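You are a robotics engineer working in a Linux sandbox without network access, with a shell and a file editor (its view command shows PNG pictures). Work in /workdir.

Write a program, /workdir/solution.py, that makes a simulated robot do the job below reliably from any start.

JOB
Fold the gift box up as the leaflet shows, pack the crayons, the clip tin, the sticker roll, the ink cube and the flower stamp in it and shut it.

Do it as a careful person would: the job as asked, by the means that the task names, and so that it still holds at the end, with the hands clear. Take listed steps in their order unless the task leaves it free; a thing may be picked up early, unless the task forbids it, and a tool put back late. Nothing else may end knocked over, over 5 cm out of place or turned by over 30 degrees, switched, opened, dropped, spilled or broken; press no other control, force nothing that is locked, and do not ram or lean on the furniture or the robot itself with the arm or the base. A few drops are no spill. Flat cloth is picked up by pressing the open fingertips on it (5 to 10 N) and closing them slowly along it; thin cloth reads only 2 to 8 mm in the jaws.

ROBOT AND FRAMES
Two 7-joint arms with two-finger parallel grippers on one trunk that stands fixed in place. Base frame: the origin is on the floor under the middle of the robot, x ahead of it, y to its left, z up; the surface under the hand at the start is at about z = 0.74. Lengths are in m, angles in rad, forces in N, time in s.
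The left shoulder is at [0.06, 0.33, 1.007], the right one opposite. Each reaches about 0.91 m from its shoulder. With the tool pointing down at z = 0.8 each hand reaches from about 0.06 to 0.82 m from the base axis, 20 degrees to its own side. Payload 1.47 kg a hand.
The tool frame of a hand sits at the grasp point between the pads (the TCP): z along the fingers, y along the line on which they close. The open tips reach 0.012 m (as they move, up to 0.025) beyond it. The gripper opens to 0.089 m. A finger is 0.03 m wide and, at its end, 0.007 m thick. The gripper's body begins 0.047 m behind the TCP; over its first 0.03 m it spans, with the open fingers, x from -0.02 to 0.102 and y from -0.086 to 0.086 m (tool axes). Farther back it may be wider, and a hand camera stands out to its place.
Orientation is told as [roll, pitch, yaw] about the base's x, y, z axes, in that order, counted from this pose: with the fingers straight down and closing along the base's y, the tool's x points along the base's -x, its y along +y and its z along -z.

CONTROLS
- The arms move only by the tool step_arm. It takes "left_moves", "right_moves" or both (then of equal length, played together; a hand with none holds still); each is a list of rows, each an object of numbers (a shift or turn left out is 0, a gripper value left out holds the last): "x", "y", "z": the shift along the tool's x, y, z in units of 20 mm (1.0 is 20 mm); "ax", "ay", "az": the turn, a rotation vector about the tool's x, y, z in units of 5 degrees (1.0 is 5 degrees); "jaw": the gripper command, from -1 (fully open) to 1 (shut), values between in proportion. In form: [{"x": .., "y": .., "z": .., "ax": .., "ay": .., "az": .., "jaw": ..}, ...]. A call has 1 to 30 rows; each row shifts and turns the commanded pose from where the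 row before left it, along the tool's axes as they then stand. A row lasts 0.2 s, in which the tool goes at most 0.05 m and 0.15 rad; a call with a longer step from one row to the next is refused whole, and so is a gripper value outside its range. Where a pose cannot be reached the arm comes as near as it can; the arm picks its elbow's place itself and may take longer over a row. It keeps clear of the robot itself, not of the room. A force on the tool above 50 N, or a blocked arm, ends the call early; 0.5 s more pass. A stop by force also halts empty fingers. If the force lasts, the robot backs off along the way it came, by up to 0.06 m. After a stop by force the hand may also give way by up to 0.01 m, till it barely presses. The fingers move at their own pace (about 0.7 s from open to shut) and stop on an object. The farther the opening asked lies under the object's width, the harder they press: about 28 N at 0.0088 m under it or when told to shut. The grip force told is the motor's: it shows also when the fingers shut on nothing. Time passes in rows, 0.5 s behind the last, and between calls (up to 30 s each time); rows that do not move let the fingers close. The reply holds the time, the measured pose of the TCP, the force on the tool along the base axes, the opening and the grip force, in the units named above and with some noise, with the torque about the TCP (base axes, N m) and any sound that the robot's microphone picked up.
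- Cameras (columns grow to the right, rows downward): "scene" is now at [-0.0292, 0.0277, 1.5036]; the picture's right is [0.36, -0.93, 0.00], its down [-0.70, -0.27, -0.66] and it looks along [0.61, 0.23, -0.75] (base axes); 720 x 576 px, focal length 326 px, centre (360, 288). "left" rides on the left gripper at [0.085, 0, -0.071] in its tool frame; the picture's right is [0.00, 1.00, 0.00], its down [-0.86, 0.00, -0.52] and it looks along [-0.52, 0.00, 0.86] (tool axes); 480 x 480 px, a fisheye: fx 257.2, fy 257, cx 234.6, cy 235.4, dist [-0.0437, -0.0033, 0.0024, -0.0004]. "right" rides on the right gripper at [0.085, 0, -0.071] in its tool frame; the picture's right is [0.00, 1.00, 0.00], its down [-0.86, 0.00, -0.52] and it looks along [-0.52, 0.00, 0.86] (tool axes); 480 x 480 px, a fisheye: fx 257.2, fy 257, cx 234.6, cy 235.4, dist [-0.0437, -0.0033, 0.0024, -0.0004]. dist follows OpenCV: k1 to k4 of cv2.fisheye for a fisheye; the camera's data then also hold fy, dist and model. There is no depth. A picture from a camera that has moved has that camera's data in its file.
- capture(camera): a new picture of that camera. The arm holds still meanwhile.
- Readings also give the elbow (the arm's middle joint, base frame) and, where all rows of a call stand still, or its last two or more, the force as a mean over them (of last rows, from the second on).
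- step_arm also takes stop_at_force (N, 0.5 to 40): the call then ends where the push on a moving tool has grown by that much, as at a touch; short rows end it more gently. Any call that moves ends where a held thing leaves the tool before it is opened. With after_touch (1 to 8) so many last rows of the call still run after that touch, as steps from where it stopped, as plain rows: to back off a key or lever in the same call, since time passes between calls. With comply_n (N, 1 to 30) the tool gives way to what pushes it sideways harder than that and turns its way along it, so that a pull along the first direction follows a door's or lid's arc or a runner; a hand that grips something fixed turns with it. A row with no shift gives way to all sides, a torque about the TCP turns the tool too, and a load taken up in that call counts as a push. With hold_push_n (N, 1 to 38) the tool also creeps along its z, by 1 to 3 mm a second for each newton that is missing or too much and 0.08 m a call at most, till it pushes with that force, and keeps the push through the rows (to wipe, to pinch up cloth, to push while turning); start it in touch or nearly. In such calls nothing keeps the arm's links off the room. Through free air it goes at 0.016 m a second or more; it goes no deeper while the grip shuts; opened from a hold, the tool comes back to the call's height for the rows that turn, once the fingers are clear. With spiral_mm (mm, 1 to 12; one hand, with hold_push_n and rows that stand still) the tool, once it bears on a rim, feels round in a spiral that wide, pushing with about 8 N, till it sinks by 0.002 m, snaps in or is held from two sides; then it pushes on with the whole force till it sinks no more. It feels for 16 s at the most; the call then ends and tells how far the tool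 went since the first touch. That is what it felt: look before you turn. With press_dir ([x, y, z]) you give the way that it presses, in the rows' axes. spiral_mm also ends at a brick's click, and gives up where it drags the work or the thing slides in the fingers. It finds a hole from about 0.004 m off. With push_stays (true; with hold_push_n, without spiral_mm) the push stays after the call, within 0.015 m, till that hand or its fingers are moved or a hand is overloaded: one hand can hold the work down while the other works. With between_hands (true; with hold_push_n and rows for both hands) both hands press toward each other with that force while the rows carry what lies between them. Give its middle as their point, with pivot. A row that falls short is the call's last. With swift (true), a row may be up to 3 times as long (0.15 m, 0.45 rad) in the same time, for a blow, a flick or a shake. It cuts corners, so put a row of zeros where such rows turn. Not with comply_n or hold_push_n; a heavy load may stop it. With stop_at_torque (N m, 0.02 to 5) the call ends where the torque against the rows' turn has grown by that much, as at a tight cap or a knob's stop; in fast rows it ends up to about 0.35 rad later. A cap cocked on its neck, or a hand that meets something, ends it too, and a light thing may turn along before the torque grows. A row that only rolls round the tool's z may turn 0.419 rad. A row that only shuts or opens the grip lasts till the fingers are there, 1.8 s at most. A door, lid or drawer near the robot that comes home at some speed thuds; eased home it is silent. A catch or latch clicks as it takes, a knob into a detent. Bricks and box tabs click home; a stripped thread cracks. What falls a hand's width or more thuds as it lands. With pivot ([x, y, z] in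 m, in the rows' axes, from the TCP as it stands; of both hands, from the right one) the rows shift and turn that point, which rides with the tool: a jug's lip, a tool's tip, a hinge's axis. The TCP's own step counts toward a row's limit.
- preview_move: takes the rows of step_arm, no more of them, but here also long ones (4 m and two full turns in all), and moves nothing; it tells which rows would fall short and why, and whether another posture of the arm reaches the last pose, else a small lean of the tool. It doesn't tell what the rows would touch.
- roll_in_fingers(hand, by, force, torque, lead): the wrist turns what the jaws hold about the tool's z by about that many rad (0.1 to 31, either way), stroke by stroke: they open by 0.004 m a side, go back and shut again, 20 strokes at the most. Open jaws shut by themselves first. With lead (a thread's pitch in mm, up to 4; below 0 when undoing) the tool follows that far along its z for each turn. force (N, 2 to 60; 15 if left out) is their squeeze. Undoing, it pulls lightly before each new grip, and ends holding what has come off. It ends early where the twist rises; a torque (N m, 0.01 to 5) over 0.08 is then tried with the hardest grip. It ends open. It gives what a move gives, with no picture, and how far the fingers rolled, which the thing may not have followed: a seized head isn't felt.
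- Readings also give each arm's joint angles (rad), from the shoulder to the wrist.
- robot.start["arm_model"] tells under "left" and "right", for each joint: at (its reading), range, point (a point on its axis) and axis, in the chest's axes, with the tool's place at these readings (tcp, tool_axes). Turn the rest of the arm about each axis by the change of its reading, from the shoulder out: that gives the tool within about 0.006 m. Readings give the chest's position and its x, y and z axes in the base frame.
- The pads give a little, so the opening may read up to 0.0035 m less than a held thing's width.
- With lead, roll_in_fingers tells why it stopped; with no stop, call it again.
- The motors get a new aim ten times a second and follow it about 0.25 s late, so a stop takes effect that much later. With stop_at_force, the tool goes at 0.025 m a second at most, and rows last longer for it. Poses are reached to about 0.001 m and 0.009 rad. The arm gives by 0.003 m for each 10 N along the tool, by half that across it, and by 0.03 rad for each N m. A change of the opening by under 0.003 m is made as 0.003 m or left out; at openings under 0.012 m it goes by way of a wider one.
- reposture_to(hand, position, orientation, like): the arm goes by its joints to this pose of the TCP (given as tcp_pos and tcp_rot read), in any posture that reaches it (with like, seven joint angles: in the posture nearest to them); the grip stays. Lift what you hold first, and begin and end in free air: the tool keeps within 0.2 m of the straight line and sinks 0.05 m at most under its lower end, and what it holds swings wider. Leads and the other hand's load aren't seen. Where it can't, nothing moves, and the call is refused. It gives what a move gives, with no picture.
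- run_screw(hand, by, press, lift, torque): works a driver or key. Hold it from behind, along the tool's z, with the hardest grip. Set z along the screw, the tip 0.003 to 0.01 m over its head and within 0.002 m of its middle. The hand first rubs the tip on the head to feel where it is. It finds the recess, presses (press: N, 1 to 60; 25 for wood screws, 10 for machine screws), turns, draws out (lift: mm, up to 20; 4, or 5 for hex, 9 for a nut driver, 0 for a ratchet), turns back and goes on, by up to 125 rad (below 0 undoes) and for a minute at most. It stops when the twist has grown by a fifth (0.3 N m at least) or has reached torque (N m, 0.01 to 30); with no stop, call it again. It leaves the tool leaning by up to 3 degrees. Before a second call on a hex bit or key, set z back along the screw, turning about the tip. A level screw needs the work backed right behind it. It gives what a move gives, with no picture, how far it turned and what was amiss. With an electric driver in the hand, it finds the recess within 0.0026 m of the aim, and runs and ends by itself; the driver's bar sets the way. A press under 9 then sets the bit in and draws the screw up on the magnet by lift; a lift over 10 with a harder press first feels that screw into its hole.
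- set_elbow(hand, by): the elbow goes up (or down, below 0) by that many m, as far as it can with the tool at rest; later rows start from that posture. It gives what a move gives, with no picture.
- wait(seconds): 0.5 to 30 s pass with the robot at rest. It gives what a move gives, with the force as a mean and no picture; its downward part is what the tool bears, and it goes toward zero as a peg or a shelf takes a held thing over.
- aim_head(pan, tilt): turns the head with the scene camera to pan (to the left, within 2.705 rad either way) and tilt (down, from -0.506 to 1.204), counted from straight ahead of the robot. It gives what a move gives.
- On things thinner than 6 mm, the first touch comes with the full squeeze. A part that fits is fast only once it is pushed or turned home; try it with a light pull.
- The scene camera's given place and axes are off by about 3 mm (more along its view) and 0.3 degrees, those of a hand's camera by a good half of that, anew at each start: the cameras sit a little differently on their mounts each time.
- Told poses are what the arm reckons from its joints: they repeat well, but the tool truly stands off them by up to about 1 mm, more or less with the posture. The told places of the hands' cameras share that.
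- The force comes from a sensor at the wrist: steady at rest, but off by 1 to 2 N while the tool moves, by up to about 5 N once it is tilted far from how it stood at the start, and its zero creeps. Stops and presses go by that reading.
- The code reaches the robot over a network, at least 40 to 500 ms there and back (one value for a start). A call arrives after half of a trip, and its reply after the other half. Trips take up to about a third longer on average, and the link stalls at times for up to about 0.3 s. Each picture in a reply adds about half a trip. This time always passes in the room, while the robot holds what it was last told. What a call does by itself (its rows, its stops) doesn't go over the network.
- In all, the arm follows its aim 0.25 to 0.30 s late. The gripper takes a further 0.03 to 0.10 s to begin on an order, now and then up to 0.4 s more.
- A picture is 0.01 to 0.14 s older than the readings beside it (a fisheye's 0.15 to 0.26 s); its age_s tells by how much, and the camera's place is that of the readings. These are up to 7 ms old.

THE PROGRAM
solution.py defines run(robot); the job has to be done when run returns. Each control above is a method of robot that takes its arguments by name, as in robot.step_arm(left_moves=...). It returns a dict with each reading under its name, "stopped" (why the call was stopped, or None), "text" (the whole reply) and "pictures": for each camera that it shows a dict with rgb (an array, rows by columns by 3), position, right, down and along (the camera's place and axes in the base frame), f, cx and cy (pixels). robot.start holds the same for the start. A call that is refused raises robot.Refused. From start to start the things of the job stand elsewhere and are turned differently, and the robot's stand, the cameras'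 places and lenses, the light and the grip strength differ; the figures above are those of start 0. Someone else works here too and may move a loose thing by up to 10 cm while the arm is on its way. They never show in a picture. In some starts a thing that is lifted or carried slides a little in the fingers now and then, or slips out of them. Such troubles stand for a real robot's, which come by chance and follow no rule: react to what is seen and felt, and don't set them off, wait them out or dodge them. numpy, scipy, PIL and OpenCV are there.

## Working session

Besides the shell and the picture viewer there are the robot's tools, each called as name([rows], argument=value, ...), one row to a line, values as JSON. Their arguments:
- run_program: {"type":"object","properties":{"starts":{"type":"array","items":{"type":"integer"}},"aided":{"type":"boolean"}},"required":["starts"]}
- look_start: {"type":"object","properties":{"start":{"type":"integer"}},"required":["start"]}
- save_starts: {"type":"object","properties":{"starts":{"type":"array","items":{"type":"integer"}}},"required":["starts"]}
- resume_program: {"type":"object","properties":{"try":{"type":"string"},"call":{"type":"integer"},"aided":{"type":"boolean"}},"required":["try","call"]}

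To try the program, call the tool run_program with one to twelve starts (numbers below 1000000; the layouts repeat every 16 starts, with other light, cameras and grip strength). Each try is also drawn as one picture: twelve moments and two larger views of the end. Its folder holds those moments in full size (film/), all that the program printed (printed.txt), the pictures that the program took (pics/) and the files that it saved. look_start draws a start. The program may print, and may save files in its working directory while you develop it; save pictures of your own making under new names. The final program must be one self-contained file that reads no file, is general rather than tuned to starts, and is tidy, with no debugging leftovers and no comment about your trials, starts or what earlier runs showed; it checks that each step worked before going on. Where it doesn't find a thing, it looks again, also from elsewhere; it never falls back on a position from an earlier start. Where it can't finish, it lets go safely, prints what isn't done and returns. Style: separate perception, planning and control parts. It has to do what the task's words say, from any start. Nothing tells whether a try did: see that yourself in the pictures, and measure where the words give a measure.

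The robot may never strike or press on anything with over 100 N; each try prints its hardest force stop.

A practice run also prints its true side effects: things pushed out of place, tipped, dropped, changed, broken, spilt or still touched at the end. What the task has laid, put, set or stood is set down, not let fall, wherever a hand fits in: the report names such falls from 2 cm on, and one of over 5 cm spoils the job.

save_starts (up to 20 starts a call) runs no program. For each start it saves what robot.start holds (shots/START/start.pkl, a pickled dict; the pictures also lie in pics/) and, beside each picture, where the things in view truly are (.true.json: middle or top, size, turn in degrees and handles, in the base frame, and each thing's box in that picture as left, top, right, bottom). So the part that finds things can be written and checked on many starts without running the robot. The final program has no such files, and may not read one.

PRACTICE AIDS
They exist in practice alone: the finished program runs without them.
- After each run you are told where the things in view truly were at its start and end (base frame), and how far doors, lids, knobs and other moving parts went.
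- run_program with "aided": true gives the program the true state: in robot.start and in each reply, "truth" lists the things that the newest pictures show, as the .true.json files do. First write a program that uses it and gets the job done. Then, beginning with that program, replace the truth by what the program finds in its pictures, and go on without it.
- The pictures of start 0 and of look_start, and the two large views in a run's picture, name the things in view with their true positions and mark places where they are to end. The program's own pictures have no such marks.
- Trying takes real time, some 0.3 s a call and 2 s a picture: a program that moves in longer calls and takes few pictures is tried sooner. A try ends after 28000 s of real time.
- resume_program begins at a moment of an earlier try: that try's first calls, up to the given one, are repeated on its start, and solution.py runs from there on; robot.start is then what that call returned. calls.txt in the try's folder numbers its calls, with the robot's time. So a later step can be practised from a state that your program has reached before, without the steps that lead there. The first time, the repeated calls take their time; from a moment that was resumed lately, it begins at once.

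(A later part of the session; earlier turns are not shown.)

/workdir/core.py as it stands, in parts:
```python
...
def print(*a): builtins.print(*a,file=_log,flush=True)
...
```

```bash
cd /workdir && cat runs/*/log.txt | grep -h "SOUND" | sed 's/[0-9.]\+/N/g' | sort | uniq -c | sort -rn | head -12; cat runs/*/log.txt | grep -h "stopped" | sed 's/[0-9.]\+/N/g' | cut -c1-260| sort | uniq -c | sort -rn | head -12;  cat runs/*/log.txt | grep -h '!!' | sed 's/[0-9.]\+/N/g' | cut -c1-360| sort | uniq -c | sort -rn | head -8; head -5 runs/048_start15/calls.txt | cut -c1-200; tail -3 runs/048_start15/calls.txt | cut -c1-200; cat runs/048_start15/log.txt | cut -c1-230 | head -120
```

```text
      2    SOUND heard: click, click
     11    stopped N stopped in row N (right hand): the held thing left the tool; the commanded pose is now the measured one
      4    stopped N stopped in row N (left hand): the held thing left the tool; the commanded pose is now the measured one
      2    stopped N stopped in row N (right hand): the force on the tool changed by as much as was asked; the commanded pose now lies on the row's line, as far along as the tool got
      9    !! N right off by N ['right hand out of reach, approached as far as the arm can: row N (row N: the arm would meet the other arm; short by N m and N rad)']
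      6    !! N right off by N ['right hand out of reach, approached as far as the arm can: row N (row N: the arm is stretched; short by N m and N rad)']
      3    !! N left off by N ['right hand out of reach, approached as far as the arm can: row N (row N: the arm would meet the other arm; short by N m and N rad)']
      2    !! N left off by N ['right hand out of reach, approached as far as the arm can: row N (row N: the arm is stretched; short by N m and N rad)']
      1    !! N right off by N ['right hand out of reach, approached as far as the arm can: row N (row N: joint N, N at its end (N is at the shoulder); short by N m and N rad)']
      1    !! N right off by N ['left hand out of reach, approached as far as the arm can: row N (row N: joint N at its end (N is at the shoulder); short by N m and N rad)']
      1    !! N right off by N ["right hand out of reach, approached as far as the arm can: row N (row N: the arm would meet the robot's body; short by N m and N rad)"]
      1    !! N left off by N ['left hand out of reach, approached as far as the arm can: row N (row N: joint N at its end (N is at the shoulder); short by N m and N rad)']
1 1.9 s step_arm
2 2.9 s reposture_to
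3 3.9 s reposture_to
4 5.3 s aim_head
5 5.5 s capture
161 369.3 s step_arm
162 370.8 s step_arm
163 374.0 s step_arm
left [1.014, -0.747, -0.74, 1.962, -0.487, 1.758, -2.555] [   0.1  494.1 1248. ]
right [1.253, -0.696, -0.688, 1.979, -0.426, 1.721, -2.52] [  43. -490. 1258.]
#5  |  box 594,256,1 y-28 t0
#8 pressed |l 0.3,113.3,3.3 F 0.1,-0.8,8.5 o0 |r 0.4,-113.4,4.0 F 1.5,2.5,8.2 o0 |  box -0,0,1 y-28 t0
#9 slid |l -222.3,-7.3,3.7 F 2.7,7.2,15.4 o0 |r -86.1,-191.7,3.6 F -0.7,2.0,10.2 o0 |  box -121,-66,2 y-7 t0
#13 flat0 |  box 16,14,2 y-7 t0
#15 flat1 |  box 0,1,2 y-7 t0
#17 flat2 |  box 0,0,2 y-7 t0
#19 flat3 |  box 0,0,2 y-7 t0
#25 table |l 0.0,95.8,3.9 F 0.8,0.3,1.7 o89 |r 0.5,-115.5,3.3 F -0.0,1.2,17.6 o0 |  box 0,0,1 y-7 t0
#26 edge |l -0.0,89.6,5.0 F 0.4,4.0,-0.1 o89 |r 0.5,-115.5,3.3 F -0.2,1.0,17.6 o0 |  box 0,0,2 y-7 t0
#27 pushed |l 0.1,89.5,4.9 F -0.1,5.6,-0.1 o89 |r 0.5,-115.5,3.3 F -0.2,0.9,17.7 o0 |  box 0,0,2 y-7 t0
#28 lift |l -0.2,80.5,64.3 F 0.3,5.2,0.0 o89 |r 0.5,-116.0,3.4 F -0.4,-0.0,18.2 o0 | B=4 SL=4 SR=14 box -0,-4,25 y-7 t15
#29 top |l -2.5,-38.6,207.9 F -0.0,0.3,0.0 o88 |r 0.3,-116.4,3.5 F -0.1,-0.5,18.1 o0 | SR=3 wR=2 box -1,0,6 y-7 t3
#30 let go |l 1.4,82.6,99.7 F -0.2,0.2,-0.1 o88 |r 0.3,-116.3,3.5 F -0.7,-1.7,19.1 o0 | SR=3 box -1,0,6 y-7 t3
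#31 under |l 3.0,88.2,49.2 F 1.5,15.8,1.5 o89 |r 2.2,-122.1,3.4 F -1.5,-11.4,22.7 o0 | SL=24 box 2,-5,2 y-7 t0
#32 scooped |l -0.2,34.5,161.7 F 0.4,2.6,1.1 o15 |r 1.9,-121.5,3.1 F -1.4,-10.4,22.8 o0 | B=10 F=2 SL=64 SR=36 box 0,-24,57 y-7 t37
#33 pinched |l -0.3,38.9,157.7 F 0.4,2.6,1.2 o0 |r 1.9,-121.3,3.1 F -1.1,-9.3,22.2 o0 | B=11 F=2 SL=64 SR=37 box 0,-24,58 y-7 t38
#34 creased |l -0.3,38.5,157.2 F 0.3,2.1,0.9 o0 |r 2.2,-120.2,3.2 F -0.8,-8.6,21.8 o0 | B=10 SL=66 SR=37 box 0,-23,57 y-6 t37
#35 free |l -0.4,37.5,156.9 F 0.3,0.1,-0.1 o0 |r 2.8,-144.9,72.1 F 0.2,-0.1,0.3 o0 | SL=34 SR=21 box 6,-42,1 y-8 t0
#36 folded |l 0.2,90.2,21.8 F 0.0,0.3,0.2 o0 |r -0.7,-141.0,72.4 F 0.4,-0.1,0.3 o0 | SL=26 SR=21 box 15,-40,1 y-8 t0
#37 released |l 0.5,124.4,75.4 F 0.1,0.0,0.0 o45 |r -0.7,-141.0,72.4 F 0.4,0.0,0.0 o0 | SL=26 SR=21 box 13,-35,1 y-9 t0
#39 creased | SL=26 SR=21 box 13,-35,1 y-9 t0
#44 over |r 0.3,-61.1,15.4 F 1.5,-7.0,11.0 o0 | SL=26 SR=156 eRB=-61 eRF=-61 box -0,2,1 y-8 t0
#45 rest |r -0.0,-123.8,69.2 F 0.1,-0.2,0.2 o0 | SL=26 SR=82 eRB=-29 eRF=-29 box -0,2,1 y-8 t0
#51 over |l 0.3,62.0,15.5 F 5.6,6.9,12.3 o0 | SL=159 SR=82 eLB=-72 eLF=-73 eRB=-29 eRF=-29 box -0,2,1 y-8 t0
#52 rest |l -0.5,124.8,71.2 F 0.4,0.4,0.1 o0 | SL=83 SR=82 eLB=-34 eLF=-34 eRB=-29 eRF=-29 box -0,2,1 y-8 t0
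#54 ear 15 |l -114.6,93.1,9.5 F 0.0,0.5,0.1 o0 | SL=83 SR=82 eLF=20 eRB=-29 eRF=-29 box -0,2,1 y-8 t0
   stopped 55 stopped in row 12 (left hand): the held thing left the tool; the commanded pose is now the measured one
#56 ear crimped |l -46.3,84.7,11.5 F -0.2,1.1,1.3 o17 | SL=89 SR=82 eLF=156 eRB=-29 eRF=-29 box 5,-2,1 y-11 t0
#57 ear rest |l -93.4,91.2,73.1 F 0.3,0.5,-0.1 o44 | SL=83 SR=82 eLF=85 eRB=-29 eRF=-29 box 5,-2,1 y-11 t0
#59 ear 15 |l 113.8,92.5,8.9 F -0.2,0.7,0.2 o0 | SL=83 SR=82 eLB=17 eRB=-29 eRF=-29 box 5,-2,1 y-11 t0
#60 ear crimped |l 45.8,86.3,11.4 F -0.4,-0.1,0.3 o13 | SL=87 SR=82 eLB=169 eLF=85 eRB=-29 eRF=-29 box 4,-1,1 y-10 t0
#61 ear rest |l 92.3,91.8,73.8 F 0.2,0.3,0.0 o44 | SL=82 SR=82 eLB=88 eLF=85 eRB=-29 eRF=-29 box 4,-1,1 y-10 t0
#65 wall held |l 10.1,91.8,15.9 F 0.1,0.3,0.6 o3 | SL=90 SR=81 eLB=88 eLF=85 eRB=-29 eRF=-29 box 6,0,1 y-9 t0
#67 left ears | SL=90 SR=81 eLB=88 eLF=85 box 6,0,2 y-9 t0
#69 ear 15 |r -113.4,-91.8,7.5 F 0.3,-0.7,0.1 o0 | SL=90 SR=81 eLB=88 eLF=85 eRF=21 box -0,-0,2 y-9 t0
#70 ear crimped |r -46.1,-84.1,9.7 F -1.7,-1.4,0.2 o18 | SL=90 SR=89 eLB=88 eLF=85 eRF=158 box 2,1,2 y-8 t0
#71 ear rest |r -92.6,-90.4,71.7 F 0.2,-0.1,0.1 o44 | SL=90 SR=82 eLB=88 eLF=85 eRF=82 box -0,-0,2 y-9 t0
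#73 ear 15 |r 114.5,-92.1,7.6 F 0.6,-0.4,0.2 o0 | SL=90 SR=82 eLB=88 eLF=85 eRB=20 box 1,-0,1 y-9 t0
   stopped 74 stopped in row 12 (right hand): the held thing left the tool; the commanded pose is now the measured one
#75 ear crimped |r 47.4,-87.4,11.0 F 2.2,-1.7,0.0 o13 | SL=90 SR=90 eLB=88 eLF=85 eRB=163 eRF=81 box -2,0,2 y-10 t0
#76 ear rest |r 93.3,-91.3,73.6 F 0.5,-0.2,0.5 o44 | SL=90 SR=82 eLB=88 eLF=85 eRB=87 box -0,-0,2 y-9 t0
#78 ears | SL=90 eLB=88 eLF=85 eRB=87 eRF=81 box -0,-0,2 y-9 t0
#81 pitched |l 8.3,90.6,30.3 F 0.1,-0.2,1.5 o3 |r -178.2,6.6,72.4 F 0.5,-0.2,0.5 o0 | B=10 SL=90 eLB=88 eLF=85 eRB=87 eRF=81 box 2,-1,17 y-9 t11
#83 raised |l 4.6,91.0,15.7 F 1.2,0.1,5.0 o3 |r -73.7,3.6,84.5 F -1.6,-0.5,-0.2 o0 | F=91 I=6 SL=91 SR=80 T=7 eLB=88 eLF=90 eRF=91 box 2,-0,3 y-8 t1
#84 over |l 5.5,91.2,15.9 F 4.1,-0.2,3.2 o3 |r -55.0,0.1,85.3 F -4.4,0.1,0.6 o0 | F=91 I=12 SL=90 SR=80 T=15 eLB=88 eLF=100 eRF=94 box 4,0,1 y-8 t0
#85 over |l 4.4,90.8,16.2 F 1.5,-0.4,4.5 o3 |r -51.8,0.6,61.2 F 0.1,-0.3,4.6 o40 | F=91 I=13 SL=90 SR=84 T=64 eLB=88 eLF=96 eRF=99 box 2,-0,1 y-8 t0
   stopped 86 stopped in row 8 (right hand): the held thing left the tool; the commanded pose is now the measured one
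#87 roll |l 4.7,91.7,15.8 F 2.7,0.0,1.3 o3 |r -56.0,3.4,16.4 F -0.8,1.6,6.9 o30 | F=91 I=48 SL=90 SR=91 T=98 eLB=88 eLF=92 eRF=92 box 2,-0,1 y-8 t0
#88 lean |l 3.9,90.5,15.9 F 0.1,-1.2,3.4 o3 |r -60.7,1.5,14.1 F 0.6,2.3,2.7 o30 | F=91 I=55 SL=90 SR=91 T=98 eLB=88 eLF=91 eRF=91 box 0,-1,1 y-9 t0
#89 squeeze |l 3.7,90.3,15.9 F -0.7,-1.6,4.0 o3 |r -68.0,1.4,15.6 F 0.0,0.5,5.3 o11 | F=90 I=108 SL=90 SR=88 T=70 eLB=88 eLF=90 eRF=90 box 0,-1,1 y-9 t0
#90 let go |l 3.7,91.1,85.5 F 0.0,0.0,0.1 o30 |r -68.3,-15.0,76.5 F 0.2,0.0,0.6 o30 | F=90 I=102 SL=90 SR=88 T=77 eLB=88 eLF=90 eRB=86 eRF=90 box 0,-1,1 y-9 t0
   SOUND heard: click, click
#93 seat |r -67.5,-0.3,47.6 F 0.5,-1.6,6.8 o0 | F=89 I=98 SL=90 SR=89 T=81 eLB=88 eLF=90 eRB=86 eRF=90 box 0,-1,1 y-9 t0
#94 seat |r -67.5,-0.2,47.7 F 0.7,-0.9,12.8 o0 | F=89 I=98 SL=90 SR=89 T=81 eLB=88 eLF=90 eRB=86 eRF=90 box 0,-1,1 y-9 t0
#95 seat |r -67.4,-0.2,47.3 F 1.1,-1.1,19.5 o0 | F=89 I=95 SL=90 SR=89 T=84 eLB=88 eLF=90 eRB=86 eRF=90 box 0,-1,1 y-9 t0
#99 front | F=89 I=95 SL=90 SR=89 T=84 eLB=88 eLF=90 eRB=86 eRF=90 box -2,-3,1 y-9 t0
#102 front held |l -68.0,48.5,19.2 F 0.3,0.1,0.2 o10 | F=90 I=96 SL=90 SR=89 T=85 eLB=88 eLF=90 eRF=90 box -0,-0,2 y-9 t0
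#103 tipped |l -72.9,48.3,19.4 F -0.0,0.3,0.2 o10 |r 144.4,-148.4,49.5 F 0.4,-0.5,0.7 o87 | F=90 I=96 SL=90 T=85 eLB=88 eLF=90 eRB=86 eRF=90 box -3,-1,16 y-9 t12
#104 under |l -72.8,48.5,19.4 F -0.0,0.3,0.2 o10 |r 145.1,-124.7,20.3 F 0.2,-0.3,0.6 o87 | F=90 I=96 SL=90 T=85 eLF=90 eRB=86 eRF=90 box -3,-1,16 y-9 t12
#105 raised |l -68.1,49.1,18.9 F -2.5,1.1,6.6 o10 |r 27.6,-119.3,98.5 F 1.5,-0.3,0.5 o87 | F=90 I=96 SL=90 SR=89 T=85 eLF=90 eRB=89 eRF=90 wR=4 box -0,-0,3 y-9 t1
#107 lid held |l -68.5,48.9,19.0 F -0.9,0.7,4.0 o10 |r 70.1,-88.7,138.4 F 2.2,-1.0,4.1 o3 | F=90 I=96 Lid=4 SL=90 T=85 eLF=90 eRF=90 box -1,-1,1 y-9 t0
#110 tuck held |l 71.2,49.8,189.2 F -0.5,-0.5,5.3 o3 |r 69.5,-86.9,138.2 F 1.8,1.3,3.6 o3 | B=83 Lid=7 SR=89 eLB=89 eRB=89 eRF=90 box -7,1,1 y-9 t0
#111 wing |l 71.3,50.2,189.0 F 0.8,0.2,3.6 o3 |r 69.9,-118.7,140.0 F 0.1,0.0,0.6 o3 | B=83 Lid=7 SL=90 SR=89 eLB=89 eRB=89 box -7,1,2 y-9 t0
#112 twist |l 71.7,49.2,188.7 F 2.0,-1.4,3.9 o3 |r 44.5,-69.1,140.0 F -1.9,1.8,0.4 o3 | B=80 Lid=10 SR=89 T=85 eRB=89 eRF=90 wR=124 box -8,-1,1 y-8 t0
#113 back |l 71.6,49.6,188.7 F 1.8,-1.0,3.7 o3 |r 41.0,-98.1,139.6 F -0.5,1.6,0.6 o3 | B=79 Lid=10 SR=89 eLB=89 eRB=89 eRF=90 wR=70 box -8,-1,1 y-8 t0
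#115 around |l 71.1,49.9,188.6 F 0.9,-0.4,4.2 o3 |r 72.0,-88.5,138.3 F 0.6,0.2,0.3 o76 | B=80 Lid=10 SR=89 eLB=89 eRB=89 eRF=90 wR=64 box -10,0,1 y-9 t0
#116 crimped |l 71.3,53.0,188.7 F 0.9,3.7,4.2 o3 |r 69.6,-78.4,137.7 F 0.4,-3.4,0.6 o6 | B=80 Lid=9 SR=89 eLB=89 eRB=89 eRF=90 wR=172 box -12,3,1 y-9 t0
#117 uncrimped |l 71.0,51.4,188.5 F 0.7,1.5,4.3 o3 |r 68.9,-111.0,174.2 F 0.4,-0.0,0.3 o60 | B=80 Lid=9 SL=90 SR=89 eLB=89 eRB=89 lid flap=2 wR=93 box -13,2,1 y-9 t0
#120 tuck held |l 71.0,51.3,188.5 F 1.5,0.6,3.8 o3 |r 70.2,-49.8,187.8 F -0.2,-0.3,4.5 o3 | B=80 Lid=8 SL=89 SR=89 eLB=89 eRB=89 lid flap=2 wR=93 box -14,2,1 y-8 t0
#122 left pinched |l 71.3,118.7,141.1 F -0.0,0.3,-0.1 o3 |r 70.7,-50.0,187.8 F -0.0,-0.6,4.5 o3 | B=78 Lid=10 SL=89 SR=89 eLB=89 eRB=88 lid flap=2 wR=93 box -14,2,1 y-9 t0
#123 twist |l 46.0,69.7,141.0 F 0.1,3.1,2.0 o3 |r 70.9,-50.9,187.4 F 0.1,-1.8,4.0 o3 | B=76 Lid=14 SL=89 T=85 eLB=88 eLF=90 wL=124 wR=93 box -14,-0,1 y-8 t0
#124 back |l 42.2,97.8,140.8 F 0.5,1.3,3.0 o3 |r 70.8,-51.0,187.4 F -0.2,-2.2,4.1 o3 | B=76 Lid=13 SL=89 eLB=88 eLF=90 eRB=88 wL=69 wR=93 box -14,-0,1 y-8 t0
#126 around |l 72.7,88.5,138.8 F -0.0,0.3,-0.2 o76 |r 71.6,-50.5,187.8 F 0.8,-0.3,4.1 o3 | B=79 Lid=9 SL=89 eLB=89 eLF=90 eRB=88 lid flap=2 wL=64 wR=93 box -14,1,1 y-9 t0
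#127 crimped |l 70.2,78.1,138.4 F 0.9,4.9,0.0 o6 |r 71.4,-52.1,187.3 F -0.5,-4.4,4.5 o3 | B=76 Lid=12 SL=89 SR=89 eLB=88 eRB=88 lid flap=2 wL=172 wR=93 box -17,-1,1 y-8 t0
#128 uncrimped |l 70.1,111.3,174.9 F -0.0,0.3,-0.1 o60 |r 71.5,-50.8,187.2 F 1.2,-1.0,3.9 o3 | B=77 Lid=9 SL=89 SR=89 eLB=88 eRB=88 lid flap=4 wL=92 wR=93 box -18,1,1 y-9 t0
#130 tuck folded |l -20.1,239.9,250.8 F -0.1,0.2,-0.1 o26 |r 194.7,-49.9,120.7 F 0.5,-0.5,0.8 o3 | B=38 Lid=3 SL=89 SR=89 eLB=88 eRB=87 lid flap=104 wL=92 wR=93 box -2,1,2 y-9 t0
#131 tuck free |l -20.0,239.9,250.8 F -0.2,0.1,-0.1 o26 |r 177.1,-72.0,190.2 F 0.4,-0.2,0.2 o30 | B=40 SL=89 SR=89 eLB=88 eRB=86 lid flap=52 wL=92 wR=93 box -4,2,1 y-9 t0
#134 flaps | B=40 F=89 I=94 SR=89 T=85 eRB=86 eRF=90 wR=93 box -4,2,1 y-9 t0
#136 tray crayons | F=89 I=94 SL=89 SR=89 T=85 eRB=86 eRF=90 wR=93 box -0,-0,1 y-9 t0
#138 hover crayons | B=40 I=94 SR=89 T=85 eRB=86 eRF=90 wR=93 box -0,-0,1 y-9 t0
#140 crayons |r 36.9,-207.0,8.5 F 0.5,-0.1,0.1 o38 | B=40 F=89 I=94 SR=89 T=85 eRB=86 eRF=90 wR=93 box -0,-0,1 y-9 t0
#142 carried crayons | B=40 F=89 I=94 SL=89 SR=89 T=85 eLB=88 eLF=90 eRF=90 box -0,-0,1 y-9 t0
#143 down |r -25.4,40.6,8.3 F 0.5,0.1,-0.1 o38 | B=40 F=89 I=94 SL=89 SR=89 T=85 eLB=88 eLF=90 eRF=90 box -0,-0,1 y-9 t0
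#145 placed crayons | B=40 F=89 I=94 SL=89 SR=89 T=85 eLB=88 eLF=90 eRF=90 box -0,-0,1 y-9 t0
#147 tray clip tin | F=89 I=94 SL=89 SR=89 T=85 eRB=86 eRF=90 wR=93 box -0,-0,1 y-9 t0
#149 hover clip tin | SL=89 SR=89 eLB=88 eLF=90 eRB=86 wL=92 wR=93 box -0,-0,1 y-9 t0
#151 clip tin |r 19.8,-363.4,9.1 F 0.4,-0.1,-0.1 o45 | SL=89 SR=89 eLF=90 eRB=86 eRF=90 wL=92 wR=93 box -0,-0,1 y-9 t0
#153 carried clip tin | B=40 F=89 I=94 SL=89 SR=89 T=85 eLF=90 eRB=86 eRF=90 box -0,-0,1 y-9 t0
#154 down |r -29.6,-41.4,7.6 F 0.4,-0.0,-0.2 o45 | B=40 F=89 I=94 SL=89 SR=89 T=85 eLF=90 eRB=86 eRF=90 box -0,-0,1 y-9 t0
#156 placed clip tin | B=40 F=89 I=94 SL=89 SR=89 T=85 eLF=90 eRB=86 eRF=90 box -0,-0,1 y-9 t0
#158 tray sticker roll | F=89 I=94 SL=89 SR=89 T=85 eRB=86 eRF=90 wR=93 box -0,-0,1 y-9 t0
#160 hover sticker roll | B=40 SL=89 SR=89 eRB=86 eRF=90 wR=93 box -0,-0,1 y-9 t0
#162 sticker roll |r 94.5,-274.8,8.6 F 0.4,-0.0,-0.1 o39 | B=40 SL=89 SR=89 eRB=86 eRF=90 wR=93 box -0,-0,1 y-9 t0
   !! 163 right off by 13.6 ['right hand out of reach, approached as far as the arm can: row 11 (row 11: the arm is stretched; short by 0.014 m and 0.0 rad)']
[1.269, -0.667, -1.353, 1.923, -0.391, 1.447, -0.45] [0.86, 1.337, 0.415, 0.351, -0.408, 1.482, -1.984]
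```

View /workdir/runs/048_start15/film.png

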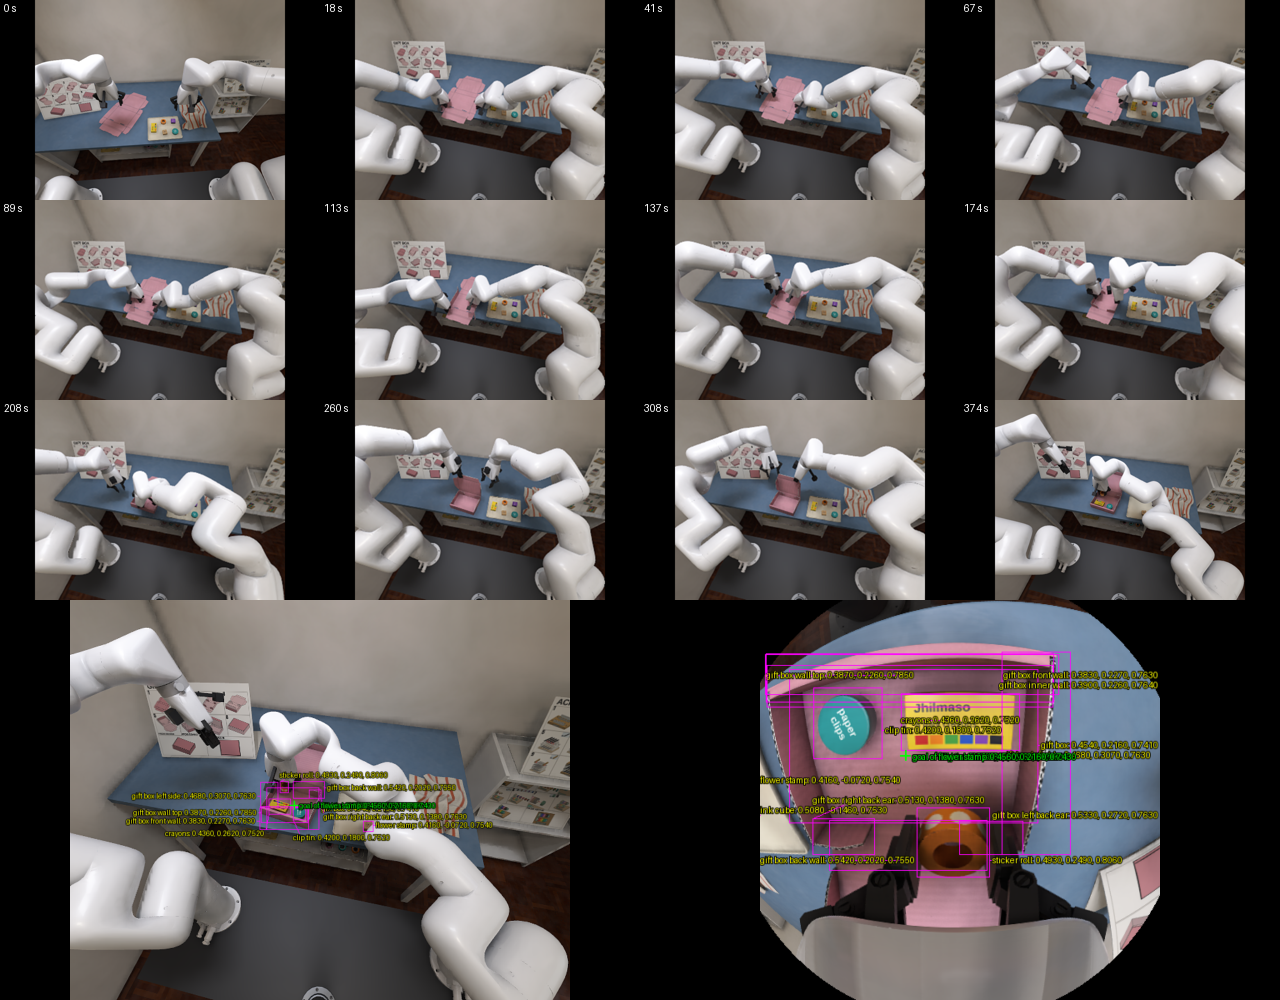

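```bash
cd /workdir && cat tmp/sheetpk.py; python3 - <<'E'
import pickle
S=pickle.load(open('runs/048_start15/shots.pkl','rb'))
print(S[3][4]['text'][:1500]); print({k:(v if k!='rgb' else v.shape) for k,v in S[3][1].items()})
print(S[-1][2].keys()); print(S[-1][2]['crayons'])
st=pickle.load(open('shots/13/start.pkl','rb')); print(st.keys()); print(st['arm_model']['left'])
E
```

```text
import sys,pickle,cv2,numpy as np
f,out,cols=sys.argv[1],sys.argv[2],int(sys.argv[3]); keys=sys.argv[4:]
S=pickle.load(open(f,'rb')); ims=[]
for s in S:
    if keys and not any(s[0].startswith(k) for k in keys): continue
    im=np.ascontiguousarray(s[1]['rgb'][...,::-1]); im=cv2.resize(im,(480*im.shape[1]//im.shape[0],480))[:,-480:] if im.shape[0]!=480 else im.copy()
    im=np.ascontiguousarray(im); cv2.putText(im,s[0],(4,14),0,0.5,(0,255,255),1); ims.append(im)
while len(ims)%cols: ims.append(np.zeros_like(ims[0]))
cv2.imwrite(out,np.vstack([np.hstack(ims[i:i+cols]) for i in range(0,len(ims),cols)]))
time_s: 28.9
left_tcp_pos: [0.4198, 0.4417, 0.9019]
left_tcp_rot: [-0.178, -0.002, 0.0]
left_ft_force: [0.1, 0.3, 0.1]
left_moment: [-0.04, 0.01, 0.0]
left_opening: 0.0884
left_gripper_force: 0.1
left_joint angles: [1.061, -0.829, -1.297, 2.381, -0.675, 1.168, -2.939]
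left_elbow: [0.0031, 0.535, 1.215]
right_tcp_pos: [0.4844, 0.157, 0.9714]
right_tcp_rot: [-0.258, 0.047, -3.096]
right_ft_force: [0.3, 0.3, 0.1]
right_moment: [-0.04, 0.07, -0.01]
right_opening: 0.0888
right_gripper_force: 0.2
right_joint angles: [1.197, 0.49, -0.506, 1.492, 0.459, 1.044, 0.515]
right_elbow: [0.1491, -0.173, 1.2438]
right joints allow a turn about the tool's z of: [2.793, -3.84]
chest position: [0.0001, 0.0001, 1.0071]
chest axes: [[1.0, 0.0, 0.0], [0.0, 1.0, 0.0], [0.0, 0.0, 1.0]]
head pan, tilt: [0.201, 0.949]
{'position': array([0.5662, 0.1423, 1.044 ]), 'right': array([ 0.0572, -0.9664, -0.2508]), 'down': array([-0.8711, -0.171 ,  0.4604]), 'along': array([-0.4877,  0.1922, -0.8515]), 'f': 257.2, 'cx': 234.6, 'cy': 235.4, 'fy': 257.0, 'dist': array([-0.0437, -0.0033,  0.0024, -0.0004]), 'model': 'fisheye', 'age_s': 0.153, 'rgb': (480, 480, 3)}
dict_keys(['gift box', 'crayons', 'gift box inside', 'clip tin', 'sticker roll', 'ink cube', 'flower stamp', 'cream goods tray', 'gift box right lid wing', 'gift box right side', 'gift box right back ear', 'rag', 'gift box right front ear', 'gift box lid', 'gift box back wall', 'gift box left side'])
{'name': 'crayons', 'centre': [0.436, 0.262, 0.752], 'size': [0.07, 0.038, 0.018], 'yaw': 81.0, 'tilt': 0, 'foot_top_z': [0.743, 0.761]}
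dict_keys(['stopped', 'text', 'time_s', 'left_tcp_pos', 'left_tcp_rot', 'left_ft_force', 'left_moment', 'left_opening', 'left_gripper_force', 'left_joint angles', 'left_elbow', 'right_tcp_pos', 'right_tcp_rot', 'right_ft_force', 'right_moment', 'right_opening', 'right_gripper_force', 'right_joint angles', 'right_elbow', 'chest position', 'chest axes', 'head pan, tilt', 'pictures', 'arm_model'])
{'at': [1.29835, -0.44942, -0.88575, 2.13314, -0.35709, 1.32156, -2.58728], 'range': [[-3.05433, 3.05433], [-2.02458, 2.05949], [-3.05433, 3.05433], [-0.05236, 3.15905], [-3.05433, 3.05433], [-1.65806, 3.10669], [-3.05433, 3.05433]], 'point': [[0.06, 0.33, 0.0], [0.06, 0.33, 0.0], [0.0258, 0.4526, 0.2639], [0.073, 0.4347, 0.2783], [0.3843, 0.273, 0.2639], [0.3843, 0.273, 0.2639], [0.4489, 0.2331, 0.1668]], 'axis': [[0.0, 0.0, -1.0], [0.9631, 0.269, 0.0], [0.1169, -0.4184, -0.9007], [0.4218, 0.842, -0.3364], [-0.823, 0.5112, 0.2478], [0.5282, 0.8491, 0.0023], [-0.0003, -0.0026, 1.0]], 'slides': [False, False, False, False, False, False, False], 'tcp': [0.4489, 0.2335, 0.017], 'tool_axes': [[-1.0, 0.0021, -0.0003], [0.0021, 1.0, 0.0026], [0.0003, 0.0026, -1.0]]}
```

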